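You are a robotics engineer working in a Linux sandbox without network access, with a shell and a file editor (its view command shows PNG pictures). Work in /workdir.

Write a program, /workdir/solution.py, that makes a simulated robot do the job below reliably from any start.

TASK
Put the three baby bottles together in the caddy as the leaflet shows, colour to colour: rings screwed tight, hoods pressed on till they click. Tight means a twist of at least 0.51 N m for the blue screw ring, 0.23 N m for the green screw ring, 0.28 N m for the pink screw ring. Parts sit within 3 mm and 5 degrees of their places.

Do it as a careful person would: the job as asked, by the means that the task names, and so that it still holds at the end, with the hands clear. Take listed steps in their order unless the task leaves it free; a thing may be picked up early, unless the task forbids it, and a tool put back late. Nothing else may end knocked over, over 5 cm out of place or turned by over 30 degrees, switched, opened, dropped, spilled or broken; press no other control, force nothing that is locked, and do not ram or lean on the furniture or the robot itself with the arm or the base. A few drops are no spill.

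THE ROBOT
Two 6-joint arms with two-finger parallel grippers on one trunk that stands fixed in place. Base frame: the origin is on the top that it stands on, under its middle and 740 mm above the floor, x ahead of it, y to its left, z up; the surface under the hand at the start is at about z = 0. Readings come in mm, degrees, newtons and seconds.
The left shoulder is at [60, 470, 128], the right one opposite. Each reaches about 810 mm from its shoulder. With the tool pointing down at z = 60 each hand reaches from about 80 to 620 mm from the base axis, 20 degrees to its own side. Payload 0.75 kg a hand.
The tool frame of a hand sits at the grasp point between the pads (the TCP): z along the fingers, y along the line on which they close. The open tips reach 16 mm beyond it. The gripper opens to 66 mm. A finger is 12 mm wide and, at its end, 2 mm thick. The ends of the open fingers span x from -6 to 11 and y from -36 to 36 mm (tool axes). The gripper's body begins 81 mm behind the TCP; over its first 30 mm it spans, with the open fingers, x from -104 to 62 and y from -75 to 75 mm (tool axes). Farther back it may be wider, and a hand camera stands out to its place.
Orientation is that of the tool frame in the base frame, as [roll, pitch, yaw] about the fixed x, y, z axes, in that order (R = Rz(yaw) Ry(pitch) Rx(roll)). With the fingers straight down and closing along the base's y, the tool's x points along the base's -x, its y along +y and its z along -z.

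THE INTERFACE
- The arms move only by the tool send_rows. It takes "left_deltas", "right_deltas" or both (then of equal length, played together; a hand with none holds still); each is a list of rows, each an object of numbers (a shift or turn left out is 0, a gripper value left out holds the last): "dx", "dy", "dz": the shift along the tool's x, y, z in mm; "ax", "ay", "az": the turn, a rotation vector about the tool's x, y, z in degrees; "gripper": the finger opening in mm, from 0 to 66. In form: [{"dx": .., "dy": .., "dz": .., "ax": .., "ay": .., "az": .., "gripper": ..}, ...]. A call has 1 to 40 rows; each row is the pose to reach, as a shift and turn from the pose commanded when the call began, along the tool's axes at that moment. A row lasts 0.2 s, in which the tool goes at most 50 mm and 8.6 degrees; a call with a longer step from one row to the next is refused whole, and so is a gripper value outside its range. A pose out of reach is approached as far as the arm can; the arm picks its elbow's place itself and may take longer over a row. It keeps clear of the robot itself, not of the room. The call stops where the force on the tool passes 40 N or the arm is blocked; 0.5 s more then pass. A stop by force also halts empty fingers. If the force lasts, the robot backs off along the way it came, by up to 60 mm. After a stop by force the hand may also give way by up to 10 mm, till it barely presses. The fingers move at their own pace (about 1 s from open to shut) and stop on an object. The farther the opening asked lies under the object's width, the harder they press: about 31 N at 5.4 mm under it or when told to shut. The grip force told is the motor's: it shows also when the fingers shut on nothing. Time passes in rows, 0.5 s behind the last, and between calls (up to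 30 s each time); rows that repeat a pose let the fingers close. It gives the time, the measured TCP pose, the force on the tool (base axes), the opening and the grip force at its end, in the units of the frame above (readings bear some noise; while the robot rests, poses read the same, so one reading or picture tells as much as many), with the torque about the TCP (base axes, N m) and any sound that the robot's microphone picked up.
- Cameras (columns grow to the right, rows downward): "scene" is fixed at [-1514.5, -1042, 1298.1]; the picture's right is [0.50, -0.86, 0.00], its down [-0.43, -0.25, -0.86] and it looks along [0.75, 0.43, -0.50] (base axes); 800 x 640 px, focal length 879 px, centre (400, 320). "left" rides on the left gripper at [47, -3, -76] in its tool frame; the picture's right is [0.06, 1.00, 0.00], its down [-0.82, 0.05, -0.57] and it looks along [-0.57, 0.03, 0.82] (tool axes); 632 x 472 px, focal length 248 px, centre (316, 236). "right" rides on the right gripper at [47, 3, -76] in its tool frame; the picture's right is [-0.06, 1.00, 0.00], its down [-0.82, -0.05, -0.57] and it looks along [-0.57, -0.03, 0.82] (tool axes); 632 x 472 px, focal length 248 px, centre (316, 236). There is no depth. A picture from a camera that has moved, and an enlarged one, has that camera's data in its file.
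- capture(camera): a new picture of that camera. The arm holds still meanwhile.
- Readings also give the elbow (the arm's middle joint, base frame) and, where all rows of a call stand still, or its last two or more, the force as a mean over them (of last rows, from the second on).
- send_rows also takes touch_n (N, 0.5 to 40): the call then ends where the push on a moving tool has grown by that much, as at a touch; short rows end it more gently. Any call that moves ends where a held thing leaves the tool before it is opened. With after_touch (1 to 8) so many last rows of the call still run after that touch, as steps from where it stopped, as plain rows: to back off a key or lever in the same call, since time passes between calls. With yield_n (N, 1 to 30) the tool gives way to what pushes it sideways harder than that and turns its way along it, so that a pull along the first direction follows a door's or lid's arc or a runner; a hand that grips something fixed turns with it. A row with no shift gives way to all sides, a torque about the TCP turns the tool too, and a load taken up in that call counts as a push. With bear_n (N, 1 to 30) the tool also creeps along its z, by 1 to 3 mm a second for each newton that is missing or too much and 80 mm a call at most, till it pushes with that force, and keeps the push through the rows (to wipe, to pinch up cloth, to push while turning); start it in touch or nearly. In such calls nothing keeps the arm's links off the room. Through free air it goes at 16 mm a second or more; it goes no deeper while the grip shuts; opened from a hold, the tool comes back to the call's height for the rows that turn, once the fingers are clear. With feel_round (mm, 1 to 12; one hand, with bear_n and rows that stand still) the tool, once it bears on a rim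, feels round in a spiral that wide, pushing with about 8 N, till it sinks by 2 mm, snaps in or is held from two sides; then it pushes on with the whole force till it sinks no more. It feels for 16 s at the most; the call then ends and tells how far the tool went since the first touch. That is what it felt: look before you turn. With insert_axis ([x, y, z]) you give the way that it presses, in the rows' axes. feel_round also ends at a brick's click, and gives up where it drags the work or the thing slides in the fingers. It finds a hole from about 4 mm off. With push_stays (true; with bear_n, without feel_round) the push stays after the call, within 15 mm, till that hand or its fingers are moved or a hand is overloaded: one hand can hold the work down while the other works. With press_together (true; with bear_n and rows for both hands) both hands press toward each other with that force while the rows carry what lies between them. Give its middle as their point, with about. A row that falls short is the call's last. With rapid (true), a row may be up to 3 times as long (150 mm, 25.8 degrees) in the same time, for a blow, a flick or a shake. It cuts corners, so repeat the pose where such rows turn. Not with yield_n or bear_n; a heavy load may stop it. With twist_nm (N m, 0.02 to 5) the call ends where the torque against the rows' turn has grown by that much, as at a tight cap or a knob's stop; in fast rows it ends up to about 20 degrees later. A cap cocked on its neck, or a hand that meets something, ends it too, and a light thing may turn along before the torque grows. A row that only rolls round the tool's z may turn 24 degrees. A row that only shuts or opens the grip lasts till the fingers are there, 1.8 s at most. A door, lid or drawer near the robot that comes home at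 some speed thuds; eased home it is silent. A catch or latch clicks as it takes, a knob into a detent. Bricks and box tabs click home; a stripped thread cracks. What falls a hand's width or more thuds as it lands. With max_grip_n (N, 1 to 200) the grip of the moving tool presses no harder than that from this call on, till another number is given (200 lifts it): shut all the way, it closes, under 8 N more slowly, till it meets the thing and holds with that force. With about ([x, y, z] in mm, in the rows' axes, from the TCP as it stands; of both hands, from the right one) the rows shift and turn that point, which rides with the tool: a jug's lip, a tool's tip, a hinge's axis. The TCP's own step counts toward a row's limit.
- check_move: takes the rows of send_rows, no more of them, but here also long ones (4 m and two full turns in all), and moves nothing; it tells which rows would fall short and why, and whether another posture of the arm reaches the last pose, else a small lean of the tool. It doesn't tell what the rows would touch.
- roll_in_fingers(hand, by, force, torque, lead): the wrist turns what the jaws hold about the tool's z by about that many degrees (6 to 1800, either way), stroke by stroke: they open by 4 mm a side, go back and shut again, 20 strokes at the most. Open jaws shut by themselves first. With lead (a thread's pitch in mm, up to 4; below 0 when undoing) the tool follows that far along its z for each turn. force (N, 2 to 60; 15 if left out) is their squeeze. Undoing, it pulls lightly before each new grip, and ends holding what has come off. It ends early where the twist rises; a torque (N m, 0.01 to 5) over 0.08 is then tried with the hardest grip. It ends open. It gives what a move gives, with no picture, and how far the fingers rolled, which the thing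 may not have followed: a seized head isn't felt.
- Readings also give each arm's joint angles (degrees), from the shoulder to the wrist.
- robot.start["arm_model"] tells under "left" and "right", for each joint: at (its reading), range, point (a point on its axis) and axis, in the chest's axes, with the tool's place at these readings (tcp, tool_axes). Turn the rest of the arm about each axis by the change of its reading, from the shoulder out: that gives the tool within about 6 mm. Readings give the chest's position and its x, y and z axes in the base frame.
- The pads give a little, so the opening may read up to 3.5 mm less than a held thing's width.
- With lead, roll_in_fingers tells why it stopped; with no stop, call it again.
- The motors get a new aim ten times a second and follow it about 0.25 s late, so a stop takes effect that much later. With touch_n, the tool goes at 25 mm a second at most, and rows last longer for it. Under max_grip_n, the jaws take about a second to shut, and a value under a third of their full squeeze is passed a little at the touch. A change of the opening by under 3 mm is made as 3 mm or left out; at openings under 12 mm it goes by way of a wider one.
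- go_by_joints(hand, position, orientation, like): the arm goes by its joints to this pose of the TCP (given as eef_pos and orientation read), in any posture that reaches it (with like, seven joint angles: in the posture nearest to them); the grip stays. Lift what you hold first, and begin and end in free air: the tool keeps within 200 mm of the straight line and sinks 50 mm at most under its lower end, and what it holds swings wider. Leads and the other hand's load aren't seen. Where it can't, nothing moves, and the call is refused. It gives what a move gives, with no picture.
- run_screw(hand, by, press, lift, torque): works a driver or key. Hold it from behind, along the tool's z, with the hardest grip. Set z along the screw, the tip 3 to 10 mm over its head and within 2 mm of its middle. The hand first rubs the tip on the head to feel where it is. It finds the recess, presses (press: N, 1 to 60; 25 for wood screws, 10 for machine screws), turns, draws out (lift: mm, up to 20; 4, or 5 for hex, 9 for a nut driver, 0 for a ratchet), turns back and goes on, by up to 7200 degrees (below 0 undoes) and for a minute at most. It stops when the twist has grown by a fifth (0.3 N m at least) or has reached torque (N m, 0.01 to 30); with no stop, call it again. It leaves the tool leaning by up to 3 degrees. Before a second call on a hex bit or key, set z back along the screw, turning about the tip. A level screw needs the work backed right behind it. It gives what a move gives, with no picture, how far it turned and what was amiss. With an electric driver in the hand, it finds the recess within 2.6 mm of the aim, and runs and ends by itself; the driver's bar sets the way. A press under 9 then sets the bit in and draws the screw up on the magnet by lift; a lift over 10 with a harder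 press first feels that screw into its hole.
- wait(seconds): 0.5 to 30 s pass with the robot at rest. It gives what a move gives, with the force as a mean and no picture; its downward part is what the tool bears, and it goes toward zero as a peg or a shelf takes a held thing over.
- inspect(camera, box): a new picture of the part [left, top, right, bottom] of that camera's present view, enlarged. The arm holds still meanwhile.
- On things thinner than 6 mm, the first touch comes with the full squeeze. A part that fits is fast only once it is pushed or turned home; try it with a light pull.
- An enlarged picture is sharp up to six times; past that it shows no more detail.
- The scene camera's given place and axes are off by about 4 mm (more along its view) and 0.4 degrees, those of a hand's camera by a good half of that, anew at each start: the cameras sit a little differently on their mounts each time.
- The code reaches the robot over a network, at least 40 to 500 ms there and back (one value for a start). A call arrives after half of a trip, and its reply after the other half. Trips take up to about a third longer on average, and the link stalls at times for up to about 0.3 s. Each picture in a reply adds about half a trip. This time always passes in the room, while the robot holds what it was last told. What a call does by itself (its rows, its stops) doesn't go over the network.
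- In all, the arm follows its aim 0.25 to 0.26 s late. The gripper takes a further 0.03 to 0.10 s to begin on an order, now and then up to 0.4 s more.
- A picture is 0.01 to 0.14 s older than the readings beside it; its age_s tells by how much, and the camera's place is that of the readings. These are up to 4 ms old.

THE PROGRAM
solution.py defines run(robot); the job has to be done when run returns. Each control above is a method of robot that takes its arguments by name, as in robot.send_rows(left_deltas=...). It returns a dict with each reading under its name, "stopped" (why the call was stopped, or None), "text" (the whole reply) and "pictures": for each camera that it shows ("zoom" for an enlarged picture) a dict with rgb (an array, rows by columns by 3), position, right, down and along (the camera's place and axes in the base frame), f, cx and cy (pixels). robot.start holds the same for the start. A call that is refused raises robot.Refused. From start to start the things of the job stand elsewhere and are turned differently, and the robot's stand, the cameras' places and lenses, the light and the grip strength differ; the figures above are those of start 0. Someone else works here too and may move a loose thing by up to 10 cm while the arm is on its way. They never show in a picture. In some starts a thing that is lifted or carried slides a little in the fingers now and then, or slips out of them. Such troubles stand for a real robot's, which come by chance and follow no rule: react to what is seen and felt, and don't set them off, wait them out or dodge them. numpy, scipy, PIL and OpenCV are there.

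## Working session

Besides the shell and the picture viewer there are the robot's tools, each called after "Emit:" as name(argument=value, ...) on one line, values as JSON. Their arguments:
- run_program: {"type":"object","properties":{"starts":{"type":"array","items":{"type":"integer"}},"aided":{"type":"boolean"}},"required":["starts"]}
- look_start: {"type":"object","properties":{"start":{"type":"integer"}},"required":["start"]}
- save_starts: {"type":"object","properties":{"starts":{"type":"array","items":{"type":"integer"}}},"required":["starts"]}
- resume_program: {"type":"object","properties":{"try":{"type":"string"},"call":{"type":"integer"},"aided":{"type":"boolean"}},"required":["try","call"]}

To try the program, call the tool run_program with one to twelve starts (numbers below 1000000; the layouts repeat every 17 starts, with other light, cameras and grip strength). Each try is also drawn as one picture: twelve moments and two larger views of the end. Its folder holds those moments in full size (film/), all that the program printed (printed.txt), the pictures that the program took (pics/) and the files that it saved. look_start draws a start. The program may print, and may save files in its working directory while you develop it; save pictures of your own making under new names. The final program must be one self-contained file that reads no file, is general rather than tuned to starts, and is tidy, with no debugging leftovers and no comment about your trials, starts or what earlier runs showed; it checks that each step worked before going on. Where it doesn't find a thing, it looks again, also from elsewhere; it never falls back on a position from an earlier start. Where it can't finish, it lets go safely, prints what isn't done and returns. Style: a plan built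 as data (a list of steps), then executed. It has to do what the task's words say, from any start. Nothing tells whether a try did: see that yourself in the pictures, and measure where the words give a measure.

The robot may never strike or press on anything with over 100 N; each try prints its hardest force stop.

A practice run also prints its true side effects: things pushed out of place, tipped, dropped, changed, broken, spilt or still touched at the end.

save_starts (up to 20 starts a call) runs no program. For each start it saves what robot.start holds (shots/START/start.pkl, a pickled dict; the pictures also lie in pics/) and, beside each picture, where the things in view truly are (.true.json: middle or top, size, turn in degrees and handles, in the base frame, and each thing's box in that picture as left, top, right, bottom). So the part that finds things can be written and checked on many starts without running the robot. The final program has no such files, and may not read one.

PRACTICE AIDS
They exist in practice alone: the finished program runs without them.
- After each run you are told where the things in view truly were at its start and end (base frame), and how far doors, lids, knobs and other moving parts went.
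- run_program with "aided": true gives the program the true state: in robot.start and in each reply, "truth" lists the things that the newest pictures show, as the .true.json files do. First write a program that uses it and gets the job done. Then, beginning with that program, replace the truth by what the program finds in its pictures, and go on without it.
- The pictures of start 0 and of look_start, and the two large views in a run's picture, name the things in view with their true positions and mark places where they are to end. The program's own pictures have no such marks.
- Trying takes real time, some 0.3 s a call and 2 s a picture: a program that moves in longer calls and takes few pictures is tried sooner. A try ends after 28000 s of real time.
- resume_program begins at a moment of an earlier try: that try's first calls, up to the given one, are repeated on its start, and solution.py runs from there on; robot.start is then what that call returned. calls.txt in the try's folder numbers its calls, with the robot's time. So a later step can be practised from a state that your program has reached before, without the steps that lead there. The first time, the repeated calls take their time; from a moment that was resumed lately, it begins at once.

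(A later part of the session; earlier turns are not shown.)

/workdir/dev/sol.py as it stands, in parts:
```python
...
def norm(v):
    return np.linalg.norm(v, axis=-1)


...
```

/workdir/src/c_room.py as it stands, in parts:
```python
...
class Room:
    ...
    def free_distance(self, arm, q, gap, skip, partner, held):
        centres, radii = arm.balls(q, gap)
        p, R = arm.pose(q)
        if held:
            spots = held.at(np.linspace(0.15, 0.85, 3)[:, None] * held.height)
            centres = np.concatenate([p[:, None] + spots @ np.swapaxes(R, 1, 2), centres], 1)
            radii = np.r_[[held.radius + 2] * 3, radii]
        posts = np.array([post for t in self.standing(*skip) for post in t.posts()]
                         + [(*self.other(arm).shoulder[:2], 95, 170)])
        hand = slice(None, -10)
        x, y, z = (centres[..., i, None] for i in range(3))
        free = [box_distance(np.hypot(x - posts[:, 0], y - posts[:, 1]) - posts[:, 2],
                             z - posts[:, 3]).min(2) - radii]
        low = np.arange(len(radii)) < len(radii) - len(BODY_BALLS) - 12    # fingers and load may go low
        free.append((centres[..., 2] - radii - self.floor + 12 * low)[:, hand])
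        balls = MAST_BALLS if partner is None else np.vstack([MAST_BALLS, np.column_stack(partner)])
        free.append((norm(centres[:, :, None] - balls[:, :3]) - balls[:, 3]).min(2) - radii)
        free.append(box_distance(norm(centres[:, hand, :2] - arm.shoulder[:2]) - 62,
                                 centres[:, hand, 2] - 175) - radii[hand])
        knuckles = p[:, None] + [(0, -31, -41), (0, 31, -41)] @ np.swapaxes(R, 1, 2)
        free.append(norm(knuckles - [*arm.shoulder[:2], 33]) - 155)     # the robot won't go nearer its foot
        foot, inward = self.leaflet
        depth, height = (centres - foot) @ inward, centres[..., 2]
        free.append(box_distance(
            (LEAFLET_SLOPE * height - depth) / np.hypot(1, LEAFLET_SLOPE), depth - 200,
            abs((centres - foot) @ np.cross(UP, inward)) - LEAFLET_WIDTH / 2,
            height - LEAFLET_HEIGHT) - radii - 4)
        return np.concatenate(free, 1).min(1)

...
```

```bash
cd /workdir && cat src/g_plan.py && sed -n 295,318p src/f_job.py && cat dev/h1.py dev/spy.py dev/t6.py && cat res.py build.py
```

```text
# ---------------------------------------------------------------- the plan

PLAN = ([("look_around",)]
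        + [("put", "bottle", colour) for colour in COLOURS]
        + [("put", "teat", colour) for colour in COLOURS]
        + [(action, "ring", colour) for colour in COLOURS for action in ("put", "tighten")]
        + [(action, "hood", colour) for colour in COLOURS for action in ("put", "press")])
ATTEMPTS = 8


def carry_out(job, action, *arguments):
    """Try a step until it has worked; after each failure the hand is got clear and empty."""
    troubles = Trouble, ValueError, job.robot.Refused
    for job.planner.setbacks in range(ATTEMPTS):
        try:
            getattr(job, action)(*arguments)
            return True
        except troubles as trouble:
            print(f"{' '.join((action, *arguments))}: {trouble}")
        for _ in range(3):
            with suppress(*troubles):
                job.recover()
                break
    return False


def run(robot):
    job, steps = Job(robot), list(PLAN)
    while steps and carry_out(job, *steps[0]):
        steps.pop(0)
    for arm in (job.busy, job.room.other(job.busy)):
        with suppress(Trouble, robot.Refused):
            job.park(arm)
    print("not done: " + ", ".join(map(" ".join, steps)) if steps else "all three bottles are put together")
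            best = max(fits, key=lambda fit: fit.support * (fit.seen > 0.5))
            if best.support > 0.55 and best.seen > 0.5:
                for stack in self.stacks.values():
                    self.shift(stack, best.things[things.index(stack[0])])

    def notice(self, picture, thing, others):
        """Look for a lost part in a picture: on the table, or askew on what it was over."""
        shapes = [(thing.kind, tilt, yaw) for tilt in RESTS[thing.kind]
                  for yaw in (range(0, 360, 20) if tilt % 180 else [0])]
        fits = list(picture.sightings(thing.colour, shapes, others))
        for fit in fits:
            tilt = min(RESTS[thing.kind], key=lambda tilt: abs(tilt - fit.thing.tilt))
            yaw = np.degrees(np.arctan2(fit.thing.axis[1], fit.thing.axis[0]))
            fit.thing = resting(thing.kind, thing.colour, fit.thing.middle, tilt, yaw)
        for stack in self.stacks.values():
            if norm((stack[0].base - thing.middle)[:2]) < 35 and thing.base[2] > 5:
                seat = self.seat(thing, stack)
                fits += [picture.fit([seat.moved(0, turn(tilt * heading(yaw)), seat.base)], others, (3, 3, 5), (8, 8, 0))
                         for tilt in (12, 30, 50) for yaw in range(0, 360, 45)]
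        fits = [fit for fit in fits if fit.support > 0.65 and fit.seen > 0.5]
        if fits:
            thing.put(max(fits, key=lambda fit: fit.support - norm(fit.thing.base - thing.base) / 2000).thing)

    def search(self, thing):
import base64,copy,time,traceback,sys
STATE=None
def tname(t): return {'bottle':f'{t.colour} baby bottle','teat':'teat','ring':f'{t.colour} screw ring','hood':f'{t.colour} hood','cup':'caddy'}[t.kind]
def brief(t): return f"{t['centre']} yaw {t['yaw']} tilt {t['tilt']}"
def trace(g,job):
    def tr(t):
        try: return brief(g.find(tname(t),t.base))
        except Exception: return '?'
    def wrap(cls,name,show):
        f=getattr(cls,name)
        def w(s,*a,**k):
            r=f(s,*a,**k); x=show(s,r,*a,**k)
            if x: print(f'  [{g.n}]',x)
            return r
        setattr(cls,name,w)
    def shot(s,r,things,*a,**k):
        who=sys._getframe(2).f_code.co_name
        if who=='fit': who='see_load'
        if not job.stacks or who not in('see_load','look','locate','check_top') or who=='look' and r.support>=.45: return
        T=lambda t:(t.kind,t.colour,t.base,t.axis,t.dent); a=list(a); others=a[0] if a else ()
        FITS.append(dict(n=g.n,who=who,hand=s.arm.name,q=s.q,gap=s.gap,things=[T(t) for t in things],others=[T(t) for t in others],a=a[1:],k=k,got=[T(t) for t in r.things],sup=r.support,truth=g.truth))
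        if who=='see_load' and k['give'][0]>1: return
        return f'fit {things[-1].kind} {who} sup {r.support:.2f} seen {r.seen:.2f} d {(r.thing.middle-things[0].middle).round(1)} -> {r.things[-1].middle.round(1)} tilt {r.thing.tilt:.1f} | {tr(r.things[-1])}'
    wrap(Picture,'fit',shot)
    wrap(Job,'see_load',lambda s,r,arm,p:f'load {p.held[0].middle.round(1)} tilt {p.held[0].tilt:.1f} gap {arm.gap}')
    wrap(Job,'notice',lambda s,r,p,t,o:f'notice {t} {not t.lost} {t.middle.round(1)} axis {t.axis.round(2)} | {tr(t)}')
    wrap(Job,'pick',lambda s,r,arm,t,lean:f'picked {t} {arm.name} lean {lean} gap {arm.gap} | {tr(t)}')
    wrap(Job,'let_go',lambda s,r,arm,goal:f'placed {goal} at {goal.middle.round(1)} | {tr(goal)}')
    wrap(Job,'look_around',lambda s,r:f'survey {[a.offset.round(1) for a in s.arms]}')
    wrap(Planner,'relay',lambda s,r,t,*a:f'relay {t} tilt {t.tilt:.0f} to {r[0].middle.round()} tilt {r[0].tilt:.0f} by {r[1][0].name} {r[1][1]}')
    wrap(Planner,'screwing',lambda s,r,st,w:f'screwing {r[0].name} lean {r[1]} {r[2]}..{r[3]} wedge {r[4]} {r[5]}')
    wrap(Planner,'pressing',lambda s,r,st:f'pressing {r[0].name} yaw {r[1]} lean {r[2]}')
    def bear(s,r,path,push=0*UP,**k):
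        who=sys._getframe(2).f_code.co_name
        if who in WHO:
            t=min((st[1] for st in job.stacks.values()),key=lambda t:norm(t.base-s.pose()[0]))
            try: a,b,c=g.find(t.colour+' ring'),g.find(t.colour+' baby'),g.find('caddy')
            except Exception: return f'{who} push {push.round()} T {s.torque} F {s.force}'
            return f"{who} push {push.round()} T {s.torque} Tz {-s.torque@s.pose()[1][:,2]:.2f} F {s.force} {norm(s.force):.0f} ringz {a['centre'][2]} rel {(a['yaw']-b['yaw'])%360:.0f} byaw {b['yaw']} tilt {b['tilt']} cad {c['centre'][:2]} {c['yaw']} {s.heard}"
        if who=='set_down': return f'down {len(path)} at {(s.pose()[0]+s.pose()[1]@s.in_hand.base).round(1)} F {s.force} | {tr(s.in_hand.moved(*s.pose()))}'
        if who=='press': return f'press {push[2]} F {s.force} at {s.pose()[0].round(1)} {s.heard}'
    wrap(Arm,'bear',bear)
    wrap(Arm,'read',lambda s,r,reply:(reply.get('heard') or reply.get('stopped')) and f"HEARD {reply.get('heard')} STOP {reply.get('stopped')}")
def flat(job):
    T=job.room.things; ix=lambda t:T.index(t)
    return dict(things=[(t.kind,t.colour,t.base,t.axis) for t in T],lost=[t.lost for t in T],stacks={c:[ix(t) for t in s] for c,s in job.stacks.items()},leaflet=job.room.leaflet,busy=job.arms.index(job.busy),
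        arms=[{k:v for k,v in a.__dict__.items() if k not in('robot','load','in_hand')} for a in job.arms])
def unflat(job,S):
    T=job.room.things=[Thing(*t) for t in S['things']]; job.stacks={c:[T[i] for i in s] for c,s in S['stacks'].items()}; job.room.leaflet=S['leaflet']; job.room.floor=0
    for t,l in zip(T,S.get('lost',[])): t.lost=l
    job.busy=job.arms[S.get('busy',0)]
    for a,d in zip(job.arms,S['arms']): a.__dict__.update(d)
def run(robot):
  g=Spy(robot); t0=time.time(); states={}; notes=[]; k=0
  try:
    if STATE:
        first,g.n,S=pickle.loads(base64.b64decode(STATE))
        Arm.__init__=lambda s,r,n:s.__dict__.update(robot=r,load=None,in_hand=None)
    else: first=0
    job=Job(g); trace(g,job)
    if STATE: unflat(job,S)
    for k,(action,*args) in list(enumerate(PLAN))[first:LAST]:
        print(f'== {k} {action} {args} n={g.n} real {time.time()-t0:.0f}')
        for attempt in range(TRIES):
            job.planner.setbacks=attempt
            if job.stacks and not any(a.load for a in job.arms): states[k+attempt/10]=(g.n,0,copy.deepcopy(flat(job))); pickle.dump(states,open('states.pkl','wb'))
            try: getattr(job,action)(*args); break
            except (Trouble,g.Refused) as e:
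                print('TROUBLE',g.n,e); notes.append(f'{k}@{g.n} {str(e)[4:60]}')
                if attempt==TRIES-1 or STOP and STOP in str(e): raise
            for _ in range(3):
                try: job.recover(); break
                except (Trouble,g.Refused) as e: print('TROUBLE in recover',g.n,e); notes.append(f'rec@{g.n} {str(e)[4:60]}')
    for a in job.arms: job.park(a)
    k='DONE'
  except Exception as e: print('TROUBLE',e); traceback.print_exc(file=sys.stdout)
  finally:
    g.save(); pickle.dump(FITS,open('fits.pkl','wb')); print('.'*PAD); print('RESULT',k,'calls',g.n,'real',round(time.time()-t0),notes)
LAST=99
STOP=None
TRIES=4
PAD=3000
FITS=[]
WHO=('wrench',)
import pickle
np.set_printoptions(precision=2,suppress=True,linewidth=170)
class Spy:
    def __init__(s,r):
        s._r=r; s.start=dict(r.start); s.Refused=r.Refused; s.log=[]; s.truth=r.start.get('truth'); s.n=0; s.pics=[]
    def __getattr__(s,name):
        def f(**k):
            r=getattr(s._r,name)(**k); s.n+=1; s.truth=r.get('truth',s.truth); s.last=r
            pics={c:{a:b for a,b in p.items() if a!='rgb'} for c,p in r.get('pictures',{}).items()}
            s.log.append(dict(n=s.n,name=name,args=k,pics=pics,reply={a:b for a,b in r.items() if a!='pictures'}))
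            return r
        return f
    def save(s): pickle.dump(s.log,open('log.pkl','wb'))
    def find(s,name,near=(0,0)):
        return min([t for t in s.truth if all(w in t['name'] for w in name.split())],key=lambda t:norm(np.array(t['centre'][:2])-near[:2]))
import sys,time; sys.path.insert(0,'/workdir/dev')
from off import *
for n in (map(int,sys.argv[1:]) if sys.argv[1:] else range(17)):
    room=world(n); job=Job(FR(n)); job.room=room; job.arms=room.arms; P=job.planner=Planner(room)
    job.stacks={t.colour:[t] for t in room.things if t.kind=='cup'}; out=[]; t0=time.time()
    for action,kind,colour in PLAN[1:]:
        stack=job.stacks[colour]
        if action=="press":
            if stack[-1].kind!="hood": continue
            try: a,y,l=P.pressing(stack); out.append(f'p{a.name[0]}{l}')
            except Trouble: out.append('<PFAIL>')
            continue
        if action=="tighten":
            if stack[-1].kind!="ring": continue
            ring, middle = stack[-1], job.stacks["green"][0].base
            row = unit(job.stacks["pink"][0].base - middle)
            ways = [way for way in (row, -row) if way @ (ring.base - middle) < CUP_PITCH / 2]
            try:
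                arm,lean,*stroke,yaw,way=P.screwing(stack,ways); t=wrenched(grasp(ring,yaw-10,lean),ring,way,jamming_tilt(ring),0)
                out.append(f'<{arm.name[0]}{lean} {stroke[0]-stroke[-1]:.0f} sk{np.degrees(np.arcsin(abs(heading(yaw-10)@way))):.0f} e{room.ease(arm,[t],gap=44,skip=stack):.0f} r{norm(t[0]-200*t[1][:,2]-arm.shoulder):.0f}>')
            except Trouble: out.append('<FAIL>')
            ring.base[2]-=6; continue
        thing=min([t for t in job.loose() if t.kind==kind and t.colour in(colour,'cream')],key=lambda t:norm(t.base-stack[0].base),default=None)
        if thing is None: out.append('-'); continue
        goal=job.seat(thing,stack); s=''; G=P.grasps(thing)
        c=P.carry(thing,G,goal,stack)
        if not c:
            try:
                stand,(a,l)=P.relay(thing,G,goal,stack); s=f'[{a.name[0]}{l} {P.pick_ease(a,thing,l).max():.0f}]'; thing.put(stand); c=P.carry(thing,P.grasps(thing),goal,stack)
            except Trouble as e: s='FAIL'
        if c: a,l=c; s+=f'{a.name[0]}{l}:{P.pick_ease(a,thing,l).max():.0f}/{P.place_ease(a,thing,goal,stack,l).max():.0f}'
        out.append(s); thing.put(goal); stack.append(thing)
    print(n,round(time.time()-t0),job.stacks['green'][0].base[:2],' '.join(out),flush=True)
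import sys,pickle,base64,os
# res.py run step [last] [extra]
run,k=sys.argv[1],float(sys.argv[2]); last=int(sys.argv[3]) if len(sys.argv)>3 else 99
n,_,S=pickle.load(open(f'/workdir/runs/{run}/states.pkl','rb'))[k]
k=int(k)+(int(run[:3])<42)
open('/tmp/state.py','w').write(f'STATE={base64.b64encode(pickle.dumps((k,n,S)))!r}\nLAST={last}\n')
os.system('cd /workdir; python3 build.py dev/spy.py dev/h1.py /tmp/state.py '+' '.join(sys.argv[4:])); print('resume at call',n)
import sys,glob
# usage: build.py [extra.py ...]  -> solution.py (src/[a-y]_*.py + extras) and dev/sol.py (for offline import)
src=''.join(open(f).read() for f in sorted(glob.glob('/workdir/src/[a-y]_*.py')))
src=src.rstrip('\n')+'\n'
open('/workdir/dev/sol.py','w').write(src)
if '-n' not in sys.argv: open('/workdir/solution.py','w').write(src+''.join('\n\n'+open(f).read() for f in sys.argv[1:]))
```

```bash
cd /workdir && cat src/d_vision.py src/e_survey.py
```

```text
# ---------------------------------------------------------------- pictures

# A finger as the hand's camera sees it, from the upper corner of its tip on; y counts from the pad.
FINGER_OUTLINE = np.array([(8.2, 0.2, 16), (-2, 0, 15), (-25, 5.5, -56), (-60, 25, -70), (-60, 300, -70),
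                           (20, 300, -37), (20, 20, -37)])


CUBE = np.vstack([np.eye(3), -np.eye(3)]) * 1.4


def on_table(spot):
    return (spot[..., 0] > 0) & (spot[..., 0] < 680) & (abs(spot[..., 1]) < 720)


def ramp(x, zero, one):
    return np.clip((x - zero) / (one - zero), 0, 1)


class View:
    """What a hand's camera takes in at a posture."""

    def __init__(self, arm, q):
        self.arm, self.q, self.gap = arm, q, arm.gap
        self.focal, self.centre = arm.focal, arm.centre
        self.place()

    def place(self):
        self.tool = self.arm.pose(self.q)
        self.eye, self.axes = self.arm.camera(*self.tool)
        self.hidden = np.zeros(self.arm.pixels, np.float32)
        for side in (-1, 1):
            corners = (FINGER_OUTLINE + [0, self.gap / 2, 0]) * [1, side, 1]
            pixels = self.project(self.tool[0] + corners @ self.tool[1].T)
            cv2.fillPoly(self.hidden, [pixels.astype(np.int32)], 1)
        self.hidden = cv2.dilate(self.hidden, np.ones((7, 7)))
        self.hidden[[0, -1]] = self.hidden[:, [0, -1]] = 1

    def project(self, points):
        d = (points - self.eye) @ self.axes
        return self.centre + self.focal * d[..., :2] / np.maximum(d[..., 2:], 1)

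    def rays(self, pixels):
        return unit(np.insert((pixels - self.centre) / self.focal, 2, 1, -1) @ self.axes.T)

    def ground(self, pixels, z=0.0):
        rays = self.rays(pixels)
        return self.eye + rays * (z - self.eye[2]) / np.minimum(rays[..., 2:], -1e-3)

    @staticmethod
    def sample(image, pixels):
        at = (pixels - 0.5).astype(np.float32).reshape(len(pixels), -1, 2)
        values = cv2.remap(image, at, None, cv2.INTER_LINEAR, borderMode=cv2.BORDER_REPLICATE)
        return values.reshape(pixels.shape[:-1] + image.shape[2:])

    def contour(self, things, others=()):
        """The outline points that show: in space, in the picture, their normals and thing.

        Last comes the share of the outline that they are."""
        parts, whole = [], 0
        for index, thing in enumerate(things):
            points, outward = thing.outline(self.eye, 1.2 * norm(thing.middle - self.eye) / 200 + 0.6)
            rays, far = unit(points - self.eye), norm(points - self.eye)
            keep = np.ones(len(points), bool)
            for mate in things:
                if mate is not thing:
                    keep &= ~mate.hides(self.eye, unit(points + 2 * outward - self.eye))
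            whole += keep.sum()
            for other in others:
                keep &= ~other.hides(self.eye, rays, far - 2)
            pixels = self.project(points)
            keep &= (rays @ self.axes[:, 2] > 0.3) & (abs(pixels - self.centre) < self.centre - 3).all(1)
            tangent = unit(self.project(points + 0.1 * np.cross(outward, rays)) - pixels)
            normals = tangent[:, ::-1] * [-1, 1]
            normals *= np.sign(np.sum(normals * (self.project(points + 0.1 * outward) - pixels), 1))[:, None]
            parts.append([a[keep] for a in (points, pixels, normals, np.full(len(keep), index))])
        return *map(np.concatenate, zip(*parts)), max(whole, 1)

    def share_seen(self, things, others):
        _, pixels, _, _, whole = self.contour(things, others)
        return (self.sample(self.hidden, pixels) == 0).sum() / whole if len(pixels) else 0.0


class Picture(View):
    """A hand camera's picture, with maps of how much each pixel looks like each colour."""

    def __init__(self, arm, data):
        axes = np.array([data[key] for key in ("right", "down", "along")]).T
        R = turn(turn_of(axes)) @ arm.drawn_mount[1].T
        super().__init__(arm, arm.unchain(data["position"] - R @ arm.drawn_mount[0], R))
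        self.tone = np.sqrt(cv2.GaussianBlur(np.asarray(data["rgb"], np.float32), (0, 0), 0.7))
        self.held = []      # what is in the fingers

    def tints(self):
        """Each pixel's colour relative to the table's, which undoes the light and the cast."""
        r, g, b = np.moveaxis(np.log((self.tone ** 2 + 8) / (self.arm.wood + 8), dtype=np.float32), -1, 0)
        cool = 0.86 * (b - g) - 0.51 * (r - g)      # from the table's colour to white and on to blue
        rosy = 0.86 * (r - g) + 0.51 * (b - g)      # from green to pink
        return cool / self.arm.vividness, rosy / self.arm.vividness, (r + g) / 2

    def classify(self):
        cool, rosy, light = self.tints()
        lit = ramp(light + 0.5 * np.maximum(cool - 0.5, 0) + abs(rosy), -1.2, -0.8)
        self.maps = {
            "pink": lit * ramp(rosy, 0.12, 0.28) * ramp(cool + 0.3 * rosy, -0.05, 0.1),
            "green": lit * ramp(rosy, -0.1, -0.25) * ramp(cool + 0.3 * rosy, 0.5, 0.4),
            "blue": lit * ramp(cool - 0.2 * np.maximum(light, -0.3), 0.44, 0.56)
            * ramp(abs(rosy + 0.3 * cool - 0.15), 0.45, 0.3),
            "cream": ramp(abs(rosy + 0.05), 0.22, 0.14) * ramp(cool, 0.36, 0.26) * ramp(light, -2.6, -2),
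            "wood": ramp(cool, 0.3, 0.2) * ramp(abs(rosy), 0.2, 0.12) * ramp(light, -0.9, -0.6),
            "light": light,
        }
        self.shades = {     # these rise by one or more from outside a part of that colour to inside
            "pink": 6 * np.clip(rosy, 0.04, 0.7) * lit,
            "green": 6 * np.clip(-rosy, 0.02, 0.7) * lit,
            "blue": (3 * np.clip(cool, 0, 0.9) + self.maps["blue"]) * lit,
            "cream": 5 * np.minimum(cool, 0.4) + 2.5 * light - 10 * np.maximum(abs(rosy + 0.04) - 0.08, 0),
        }

    def steps(self, things, owner, pixels, normals, span):
        """How well the picture at each place looks like the edge of its thing, from -1 to 1."""
        out = np.zeros(pixels.shape[:-1])
        inner, outer = (pixels + side * span * normals[:, None] for side in (-1, 1))
        for index in set(owner):
            mine, thing = owner == index, things[index]
            tint = self.shades[thing.colour]
            out[mine] = np.clip(self.sample(tint, inner[mine]) - self.sample(tint, outer[mine]), -1, 1)
            if thing.kind == "teat" and thing.middle[2] > 45:   # its background may be paler or darker
                edge = ramp(self.contrast(pixels[mine], normals[mine], span), 0.3, 1.3)
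                out[mine] = self.sample(self.maps["cream"], inner[mine]) * (edge + 0.3) - 0.3
        return out

    def contrast(self, pixels, normals, span):
        inner, outer = (self.sample(self.tone, pixels + side * span * normals[:, None]) for side in (-1, 1))
        return norm(inner - outer)

    def fit(self, things, others=(), give=(10, 10, 1), sway=(0.2, 0.2, 0), frame=np.eye(3)):
        """Shift and turn things as one body until their outline lies on the picture's edges.

        give and sway are the likely shifts along and turns about the frame's axes."""
        pivot = things[0].middle
        basis = np.zeros((6, 6))
        basis[:3, :3], basis[3:, 3:] = frame * give, frame * sway
        x, swell = np.zeros(6), 0.0

        def slopes(points):
            moves = basis[:3].T[:, None] + np.cross(np.radians(basis[3:].T[:, None]), points - pivot)
            return np.moveaxis(self.project(points + 0.01 * moves) - self.project(points), 0, -1) / 0.01

        for stage, reach in enumerate((2.5, 0.7, 4, 3, 2, 2, 2)):
            moved = [t.moved(basis[:3] @ x, turn(basis[3:] @ x), pivot) for t in things]
            points, pixels, normals, owner, whole = self.contour(moved, others)
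            if len(points) < 12:
                return Fit(self, moved, 0.0, 0.0)
            J = slopes(points)
            if stage < 2:       # slide the whole outline over the picture
                to_x = np.linalg.pinv(J.mean(0))
                wide = np.clip(reach * np.linalg.norm(J.mean(0), 2), 3, 70)
                pitch = max(wide / 22, 1)
                shifts = np.mgrid[-wide:wide + 0.1:pitch, -wide:wide + 0.1:pitch].reshape(2, -1).T
                at = pixels[:, None] + shifts
                score = (np.maximum(self.steps(moved, owner, at, normals, 1 + pitch / 2), -0.3)
                         + 0.4 * ramp(self.contrast(at, normals, 0.5 + pitch / 2), 0.3, 1.5))
                clear = 1 - self.sample(self.hidden, at)
                score = np.sum(score * clear, 0) / (0.7 * clear.sum(0) + 0.3 * len(points))
                x = x + to_x @ shifts[np.argmax(score - 0.012 * norm(x + shifts @ to_x.T) ** 2)]
                continue
            along = np.arange(-reach - 0.5, reach + 0.6, 0.5)
            at = pixels[:, None] + along[:, None] * normals[:, None]
            step, edge = self.steps(moved, owner, at, normals, 2), self.contrast(at, normals, 0.75)
            best = np.argmax((edge * (0.25 + ramp(step, 0, 0.5)))[:, 1:-1], 1) + 1
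            before, peak, after = (edge[np.arange(len(best)), best + k] for k in (-1, 0, 1))
            miss = along[best] + np.clip(0.25 * (after - before) / np.maximum(2 * peak - before - after, 1e-3), -0.5, 0.5)
            step = step[np.arange(len(best)), best]
            clear = self.sample(self.hidden, at).max(1) < 0.5
            found = clear * (peak > 0.35) * (peak >= np.maximum(before, after)) * (0.3 + 0.7 * ramp(step, 0.1, 0.4))
            A = np.c_[np.sum(J * normals[..., None], 1), np.full(len(J), 0.4)]
            now, change = np.r_[x, swell], np.r_[np.zeros(6), swell]
            for _ in range(4):
                weight = found / (1 + ((miss - A @ change) / (0.3 * reach)) ** 2) * 100 / whole
                change = np.linalg.solve(A.T * weight @ A + np.eye(7), A.T * weight @ miss - np.r_[x, 0])
            x, swell = x + change[:6], change[6]
        agree = found * (abs(miss - A @ change) < 0.9 + 0.4 * self.focal / norm(points - self.eye))
        moved = [t.moved(basis[:3] @ x, turn(basis[3:] @ x), pivot) for t in things]
        return Fit(self, moved, agree.sum() / max(clear.sum(), 1), clear.sum() / whole)

    def blobs(self, colour, known):
        """The pixels of each patch of this colour on the table, apart from the known things."""
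        tint = self.maps[colour]
        if colour == "cream":       # a teat is only a little paler than the wood around it
            tint = self.shades[colour]
            small = np.clip(20 * tint[::2, ::2] + 128, 0, 255).astype(np.uint8)
            usual = cv2.resize(cv2.medianBlur(small, 41), tint.shape[::-1]).astype(np.float32)
            tint = tint - (usual - 128) / 20 - 0.2
        mask = ((tint > 0.5) & (self.hidden == 0)).astype(np.uint8)
        for thing in known:
            if thing.colour == colour and (thing.middle - self.eye) @ self.axes[:, 2] > 60:
                hull = cv2.convexHull(self.project(thing.outline(self.eye)[0]).astype(np.int32))
                cv2.polylines(cv2.fillConvexPoly(mask, hull, 0), [hull], True, 0, 5)
        count, labels, stats, centres = cv2.connectedComponentsWithStats(
            cv2.morphologyEx(mask, cv2.MORPH_CLOSE, np.ones((3, 3))))
        for label in np.flatnonzero(stats[1:, cv2.CC_STAT_AREA] >= 25) + 1:
            spot = self.ground(centres[label], 20)
            if on_table(spot) and norm(spot - self.eye) < 750:
                yield labels == label, centres[label] + 0.5

    def overlap(self, thing, patch):
        """Slide a thing over the table onto a patch; give it and how much the two overlap."""
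        rows, columns = np.nonzero(patch)
        own = np.c_[columns, rows] + 0.5
        for _ in range(2):
            corners = self.project(thing.middle + np.hypot(thing.radius, thing.height / 2) * CUBE)
            both = np.clip(np.vstack([corners, own]), 0, 2 * self.centre - 1)
            (left, top), (right, bottom) = both.min(0), both.max(0)
            pixels = np.mgrid[left:right:32j, top:bottom:32j].reshape(2, -1).T
            at = tuple(pixels.astype(int).T[::-1])
            model, real = thing.hides(self.eye, self.rays(pixels)) & (self.hidden[at] == 0), patch[at]
            if not model.any():
                return thing, 0.0
            ends = self.ground(np.array([pixels[model].mean(0), own.mean(0)]), thing.middle[2])
            thing = thing.moved(ends[1] - ends[0])
        return thing, (model & real).sum() / (model | real).sum()

    def sightings(self, colour, shapes, known=()):
        """Fits of the parts that lie free on the table in one of the shapes (kind, tilt, yaw)."""
        for patch, centre in self.blobs(colour, known):
            guesses = []
            for kind, tilt, yaw in shapes:
                height = resting(kind, colour, UP, tilt).middle[2]
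                guesses.append(self.overlap(resting(kind, colour, self.ground(centre, height), tilt, yaw), patch))
            guesses.sort(key=lambda guess: -guess[1])
            fits = []
            for thing, overlap in guesses[:5]:
                if overlap > max(0.75 * guesses[0][1], 0.2 if colour == "cream" else 0.5):
                    fit = self.fit([thing], known, give=(5, 5, 4), sway=(0.2, 0.2, 12))
                    fit.worth = fit.seen * (fit.support - 0.4) * (0.8 if colour == "cream" else overlap)
                    if fit.seen > 0.55 and fit.support > 0.55 and self.plausible(fit.thing):
                        fits.append(fit)
            if fits:
                yield max(fits, key=lambda fit: fit.worth)

    def plausible(self, thing):
        """Whether it has wood around it, unlike a drawing, and a teat no colour in it."""
        _, pixels, normals, _, _ = self.contour([thing])
        if thing.kind == "teat" and any(
                self.sample(self.maps[c], pixels - 2 * normals).mean() > 0.15 for c in COLOURS):
            return False
        return thing.kind == "cup" or self.sample(self.maps["wood"], pixels + 6 * normals).mean() > 0.4


class Fit:
    """Things as a picture shows them: the share of their outline in view, and of that confirmed."""

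    def __init__(self, picture, things, support, seen):
        self.picture, self.things, self.thing = picture, things, things[0]
        self.support, self.seen = support, seen
        self.good = support > 0.45 and seen > 0.2


# ---------------------------------------------------------------- the survey of the table

# Seen from the arm's foot: bearing toward the middle, distance, height, the tool's yaw and lean.
VIEWS = [(70, 290, 270, 0, -14), (68, 330, 330, 0, 15), (62, 400, 340, 70, 0), (50, 330, 380, -70, 14),
         (35, 450, 340, 20, 15), (25, 420, 290, 140, 12), (0, 380, 350, -10, 22), (-5, 280, 270, 0, -14)]
# Likely errors: the joints' offsets, the stand's shift and turn, the camera's shift and turn.
ARM_DOUBT = np.array([0.9, 0.6, 0.6, 2.5, 1.5, 2.5, 3, 3, 1.5, 0.25, 0.25, 0.1, 2.5, 2, 3, 0.3, 0.3, 0.3])


def view_posture(arm, view):
    bearing, distance, height, yaw, lean = view
    return arm.unchain(arm.shoulder * [1, 1, 0] + distance * heading(arm.side * bearing) + height * UP,
                       pointing(arm.side * (bearing + yaw), lean))


def learn_colours(arm, pictures):
    """Note how this arm's camera shows the table and white things."""
    pixels = np.mgrid[4:arm.pixels[1]:8, 4:160:8].reshape(2, -1).T
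    at = tuple(pixels.T[::-1])
    arm.wood = np.median(np.vstack([p.tone[at][abs(p.ground(pixels)[:, 0] - 285) < 165] for p in pictures]), 0) ** 2
    cool, rosy, light = np.concatenate([np.array(p.tints())[:, p.hidden == 0] for p in pictures], 1)
    white = (cool > 0.2) & (abs(rosy) < 0.15) & (light > -0.4)
    arm.vividness *= np.clip(np.median((cool - 0.2 * light)[white]) / 0.36, 0.7, 1.4)


def finger_tips(pictures):
    """The pixels of the open fingers' upper corners, from what is dark in all the pictures."""
    light = np.median([p.maps["light"] for p in pictures], 0)
    first = pictures[0]
    for side in (-1, 1):
        corner = (FINGER_OUTLINE[0] + [0, first.gap / 2, 0]) * [1, side, 1]
        start = first.project(first.tool[0] + first.tool[1] @ corner)
        pixels = start + np.moveaxis(np.mgrid[-25:25:0.25, -25:25:0.25], 0, -1)
        dark = (first.sample(light, pixels) < -0.7).astype(np.uint8)
        pixels = pixels[cv2.morphologyEx(dark, cv2.MORPH_OPEN, np.ones((5, 5))) > 0]
        if len(pixels):
            yield corner, pixels[np.argmin(pixels @ [side, 1])]


def calibrate(arms, pictures, things, matches):
    """Adjust the arms' errors and the things' places until all pictures agree.

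    A match is a thing with the fit that a picture gave for it."""
    tips = [list(finger_tips([p for p in pictures if p.arm is arm])) for arm in arms]
    shot = np.array([pictures.index(fit.picture) for _, fit in matches])
    which = np.array([things.index(thing) for thing, _ in matches])
    seen = np.array([unit(fit.thing.middle - fit.picture.eye) @ fit.picture.axes for _, fit in matches])
    trust = np.array([fit.seen ** 3 * fit.support for _, fit in matches])[:, None]
    owner = np.array([arms.index(p.arm) for p in pictures])
    postures = np.array([p.q for p in pictures])
    middles = np.array([t.middle for t in things])
    cups = [i for i, t in enumerate(things) if t.kind == "cup"]
    sizes = np.cumsum([2 * len(ARM_DOUBT), 2 * len(things)])

    def apply(x):
        errors, shifts, wobble = np.split(x, sizes)
        for arm, error in zip(arms, errors.reshape(2, -1) * ARM_DOUBT):
            arm.offset, move, lean, shift, twist = np.split(error, [6, 9, 12, 15])
            arm.stand = arm.shoulder + move, turn(lean)
            arm.mount = arm.drawn_mount[0] + shift, turn(twist) @ arm.drawn_mount[1]
        return 100 * np.insert(shifts.reshape(-1, 2), 2, 0, 1), 0.08 * wobble.reshape(-1, 6)

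    def misses(x, blur):
        shifts, wobble = apply(x)
        eyes, axes, out = np.zeros((len(pictures), 3)), np.zeros((len(pictures), 3, 3)), [x]
        for index, arm in enumerate(arms):
            mine = owner == index
            eyes[mine], axes[mine] = arm.camera(*arm.pose(postures[mine] + wobble[mine]))
            camera = pictures[np.argmax(mine)]
            for corner, pixel in tips[index]:
                d = (corner - arm.mount[0]) @ arm.mount[1]
                out.append(camera.centre + camera.focal * d[:2] / d[2] - pixel)
        places = middles + shifts
        miss = trust * (np.einsum("ij,ijk->ik", unit(places[which] - eyes[shot]), axes[shot]) - seen) / blur
        size = norm(miss)[:, None] + 1e-9
        out.append((miss / size * 2 * np.sqrt(np.log1p(size ** 2 / 4))).ravel())
        blue, green, pink = places[cups]
        out += [2 * (blue + pink - 2 * green), [2 * (norm(pink - blue) - 2 * CUP_PITCH)]]
        return np.concatenate(out)

    x = np.zeros(sizes[-1] + 6 * len(pictures))
    for blur in (0.04, 0.008, 0.002):
        x = least_squares(misses, x, args=(blur,), max_nfev=10).x
    for thing, shift in zip(things, apply(x)[0]):
        thing.base = thing.base + shift
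    for picture in pictures:
        picture.place()


def densest(fits, radius):
    """The sightings that lie together with the greatest worth."""
    groups = [[f for f in fits if norm(f.thing.base - centre.thing.base) < radius] for centre in fits]
    return max(groups, key=lambda group: sum(f.worth for f in group), default=[])


def mean_thing(fits):
    weights = [f.worth / norm(f.thing.base - f.picture.eye) ** 2 for f in fits]
    spot = np.average([f.thing.base for f in fits], 0, weights)
    kind, colour = fits[0].thing.kind, fits[0].thing.colour
    return Thing(kind, colour, [*spot[:2], PLATE_TOP * (kind == "cup")])


def find_coloured(pictures):
    """The cups, bottles, rings and hoods, with the sightings that back them."""
    things, matches, kinds = [], [], ("cup", "bottle", "ring", "hood")
    for colour in COLOURS:
        fits = [fit for p in pictures for fit in p.sightings(colour, [(kind, 0, 0) for kind in kinds])]
        for kind in kinds:
            group = densest([f for f in fits if f.thing.kind == kind], 60)
            if group:
                things.append(mean_thing(group))
                matches += [(things[-1], fit) for fit in group]
    worth = lambda thing: sum(fit.worth for t, fit in matches if t is thing)
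    cups = sorted((t for t in things if t.kind == "cup"), key=worth)
    if len(cups) < 2:
        raise Trouble("the caddy is not in sight")
    (i, a), (j, b) = ((COLOURS.index(t.colour), t) for t in cups[-2:])
    third = Thing("cup", COLOURS[3 - i - j], a.base + (b.base - a.base) * (3 - 2 * i - j) / (j - i))
    cups = sorted([a, b, third], key=lambda t: COLOURS.index(t.colour))
    things = cups + [t for t in things if t.kind != "cup"]
    return things, [(thing, fit) for thing, fit in matches if thing in things]


def find_teats(pictures, others, count):
    fits, teats = [fit for p in pictures for fit in p.sightings("cream", [("teat", 0, 0)])], []
    while len(teats) < count:
        fits = [f for f in fits if all(norm((f.thing.base - t.base)[:2]) > 45 for t in others + teats)]
        if not fits:
            break
        teats.append(mean_thing(densest(fits, 15)))
    return teats


def find_leaflet(pictures):
    """The leaflet's foot: a line with wood before and beside it, and none seen behind it."""
    spots = np.insert(np.moveaxis(np.mgrid[340:700:5, -600:600:5], 0, -1), 2, 0, -1)
    wood = np.zeros(spots.shape[:2], np.float32)
    for picture in pictures:
        pixels = picture.project(spots)
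        vote = np.where(picture.sample(picture.maps["wood"], pixels) > 0.5, 1.0, -0.2)
        wood += vote * (picture.sample(picture.hidden, pixels) == 0)
    wood = np.sign(wood)
    cells = np.insert(np.moveaxis(np.mgrid[-110:111:5, -270:271:5], 0, -1), 2, 0, -1)
    options = []
    for yaw in range(-20, 21):
        depth, aside = cells @ heading(yaw), abs(cells @ heading(yaw + 90)) - LEAFLET_WIDTH / 2
        pattern = np.where((depth > 0) & (aside < 0), -1.0, 1.0) * ((abs(depth) < 40) & (aside < 45))
        score = cv2.filter2D(wood, -1, pattern, borderType=cv2.BORDER_CONSTANT)[:54]
        options.append((score.max(), yaw, np.unravel_index(score.argmax(), score.shape)))
    _, yaw, cell = max(options)
    return spots[cell].astype(float), heading(yaw)


def survey(room, pictures):
    """Calibrate the arms and note where everything stands."""
    for arm in room.arms:
        learn_colours(arm, [p for p in pictures if p.arm is arm])
    for picture in pictures:
        picture.classify()
    things, matches = find_coloured(pictures)
    calibrate(room.arms, pictures, things, matches)
    things += find_teats(pictures, things, 3)
    fits = [(thing, picture.fit([thing], [t for t in things if t is not thing], give=(3, 3, 3)))
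            for picture in pictures for thing in things if norm(thing.base - picture.eye) < 750]
    calibrate(room.arms, pictures, things, [(t, f) for t, f in fits if f.seen > 0.55 and f.support > 0.55])
    room.things, room.leaflet, room.floor = things, find_leaflet(pictures), 0.0
```

```bash
cd /workdir && cat > /tmp/e.py <<'EOF'
import sys; sys.path.insert(0,'dev'); from ed import *
sub('c_room.py','''free.append(norm(knuckles - [*arm.shoulder[:2], 33]) - 155)     # the robot won't go nearer its foot''','''free.append(0.6 * (norm(knuckles - [*arm.shoulder[:2], 33]) - 142))    # the robot shuns its foot''')
EOF
python3 /tmp/e.py && python3 build.py dev/spy.py dev/h1.py && (python3 dev/t6.py 0 1 2 3 4 5 6 7 8 > /tmp/a.txt & python3 dev/t6.py 9 10 11 12 13 14 15 16 > /tmp/b.txt; wait; cat /tmp/a.txt /tmp/b.txt)
```

```text
0 3 [179.  64.] r30:20/20 r20:20/20 r20:20/20 l-20:20/20 l10:20/20 l20:20/20 l0:18/20 <l0 320 sk4 e7 r460> l-10:18/20 <l0 330 sk4 e7 r413> l-20:18/20 <l10 100 sk4 e7 r489> l40:19/20 pl0 r20:18/19 pl-10 r-40:12/20 pr-10
1 3 [ 410. -120.] r20:20/20 r20:20/20 r20:20/20 r10:20/20 l40:20/20 l30:20/20 r0:18/20 <r0 320 sk2 e7 r526> r50:19/20 <r0 330 sk2 e7 r484> l-30:18/20 <r20 150 sk2 e7 r510> r10:17/20 pr0 r10:18/20 pr0 r10:18/20 pr-20
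2 3 [329. -37.] r20:20/20 r20:20/20 r20:20/20 l10:20/20 l10:20/20 l30:20/20 l10:18/20 <l0 320 sk1 e8 r599> l-20:18/20 <r0 320 sk1 e9 r498> r-20:17/20 <r0 320 sk1 e7 r538> l10:18/20 pl0 r10:18/20 pr0 r10:18/20 pr0
3 3 [273.  -8.] r20:20/20 r20:20/20 r30:17/20 l10:20/20 l10:20/20 l-30:18/20 l-10:18/20 <r10 170 sk1 e6 r513> l0:18/20 <l0 330 sk1 e8 r539> l-10:18/20 <r10 150 sk1 e7 r524> r10:18/20 pr-10 r10:18/20 pr0 r10:18/20 pr-10
4 3 [331.  24.] r20:20/20 r20:20/20 r20:20/19 l20:20/20 l10:20/20 l10:20/20 l-20:18/20 <r0 330 sk4 e7 r590> l0:18/20 <l0 320 sk4 e8 r498> l0:18/20 <l0 330 sk4 e7 r545> r10:18/20 pr0 r10:18/20 pl0 r30:18/6 pl0
5 3 [326.  41.] r30:20/20 r20:20/20 r20:20/20 l10:20/20 l10:20/20 l10:20/20 - l0:18/20 <l0 320 sk2 e9 r491> l-20:18/20 <r0 320 sk2 e7 r596> l10:18/20 pl0 r20:18/20 pl0 r10:18/20 pr0
6 3 [195.  26.] r40:20/20 r20:20/20 r20:20/20 l30:10/20 l-20:20/20 l10:20/20 l-30:18/20 <l-30 100 sk17 e4 r421> l-10:18/20 <l0 320 sk3 e8 r538> l0:18/20 <l0 330 sk3 e7 r510> l30:18/20 pl-30 r10:18/20 pl-10 r20:18/20 pl0
7 3 [ 318. -127.] r20:20/20 r20:20/20 r20:20/20 r10:20/20 r10:20/20 l50:20/10 l-20:18/20 <r0 320 sk2 e7 r478> r-20:18/20 <r0 320 sk2 e9 r420> l50:19/7 <r0 330 sk2 e7 r461> r10:18/20 pr0 r-20:18/20 pr0 r20:18/20 pr0
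8 3 [191. -36.] r30:20/20 r20:20/20 r20:13/20 r30:20/20 l20:20/20 l10:20/20 l-40:19/16 <r-30 120 sk9 e5 r411> l-10:18/20 <r0 320 sk1 e9 r535> l0:18/20 <r0 330 sk1 e7 r502> r30:18/20 pr-20 r10:18/20 pr-10 r10:18/20 pr0
9 3 [327. -43.] r20:20/20 r20:20/20 r20:20/20 l10:20/20 l10:20/20 l30:20/20 l0:18/20 <l10 260 sk3 e6 r589> l-20:18/20 <r0 320 sk3 e8 r487> l40:19/12 <r0 320 sk3 e7 r529> l20:18/20 pl0 r-20:18/20 pr0 r10:18/20 pr0
10 3 [272. -91.] r20:20/20 r20:20/20 r20:20/19 r10:20/20 l20:20/20 l20:20/20 l-30:18/20 <r0 320 sk4 e7 r483> l20:18/20 <r0 320 sk4 e8 r450> l-20:16/18 <r0 320 sk4 e7 r473> r10:18/20 pr0 r10:18/20 pr0 r30:11/19 pr0
11 2 [323. -52.] r30:20/20 l20:20/20 r20:20/19 l40:20/20 l20:20/20 - l-40:19/20 <r0 320 sk5 e6 r528> l-20:18/20 <r0 320 sk5 e7 r486> l0:18/20 <l10 260 sk5 e6 r590> r30:18/20 pr0 r10:18/20 pr0 r10:18/20 pl0
12 2 [265. -31.] r20:20/20 r20:20/20 r20:20/20 l20:20/20 l10:20/20 - r-10:18/20 <r0 330 sk2 e7 r528> l-10:18/20 <r0 330 sk2 e14 r512> l-10:18/20 <r10 170 sk8 e7 r491> r10:18/20 pr0 r-20:9/20 pr0 r10:18/20 pr-10
13 3 [204.  47.] r40:20/20 r20:20/20 r20:20/20 l20:20/20 l10:20/20 l10:20/20 l-20:18/20 <l-30 130 sk1 e7 r397> l0:18/20 <l0 320 sk1 e9 r531> l0:18/20 <l0 330 sk1 e7 r496> l30:18/20 pl-20 r10:18/20 pl0 l10:18/20 pl0
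14 3 [332. -25.] r20:20/20 r20:20/20 r20:20/20 l10:20/20 r10:20/20 l30:20/20 l0:18/20 <l0 330 sk4 e7 r591> l-10:18/20 <r0 320 sk4 e8 r502> l30:18/20 <r0 330 sk4 e7 r545> r20:18/20 pl0 r10:18/20 pr0 r10:18/20 pr0
15 3 [ 362. -118.] r20:20/20 r20:20/20 r20:20/20 r30:20/20 l30:20/19 l20:20/20 r-10:18/20 <r0 320 sk4 e7 r507> r-10:18/20 <r0 320 sk4 e8 r507> r40:19/20 <r0 320 sk4 e7 r506> r10:18/20 pr0 r10:18/20 pr0 r10:18/20 pr0
16 3 [ 307. -118.] r30:20/20 r20:20/20 r20:20/20 r10:20/20 l30:20/20 l10:20/20 r-10:18/20 <r0 330 sk1 e8 r467> l-30:18/20 <r0 330 sk1 e9 r518> r-30:15/20 <r0 320 sk1 e7 r482> r10:18/20 pr0 r10:18/20 pr0 r10:18/20 pr0
```

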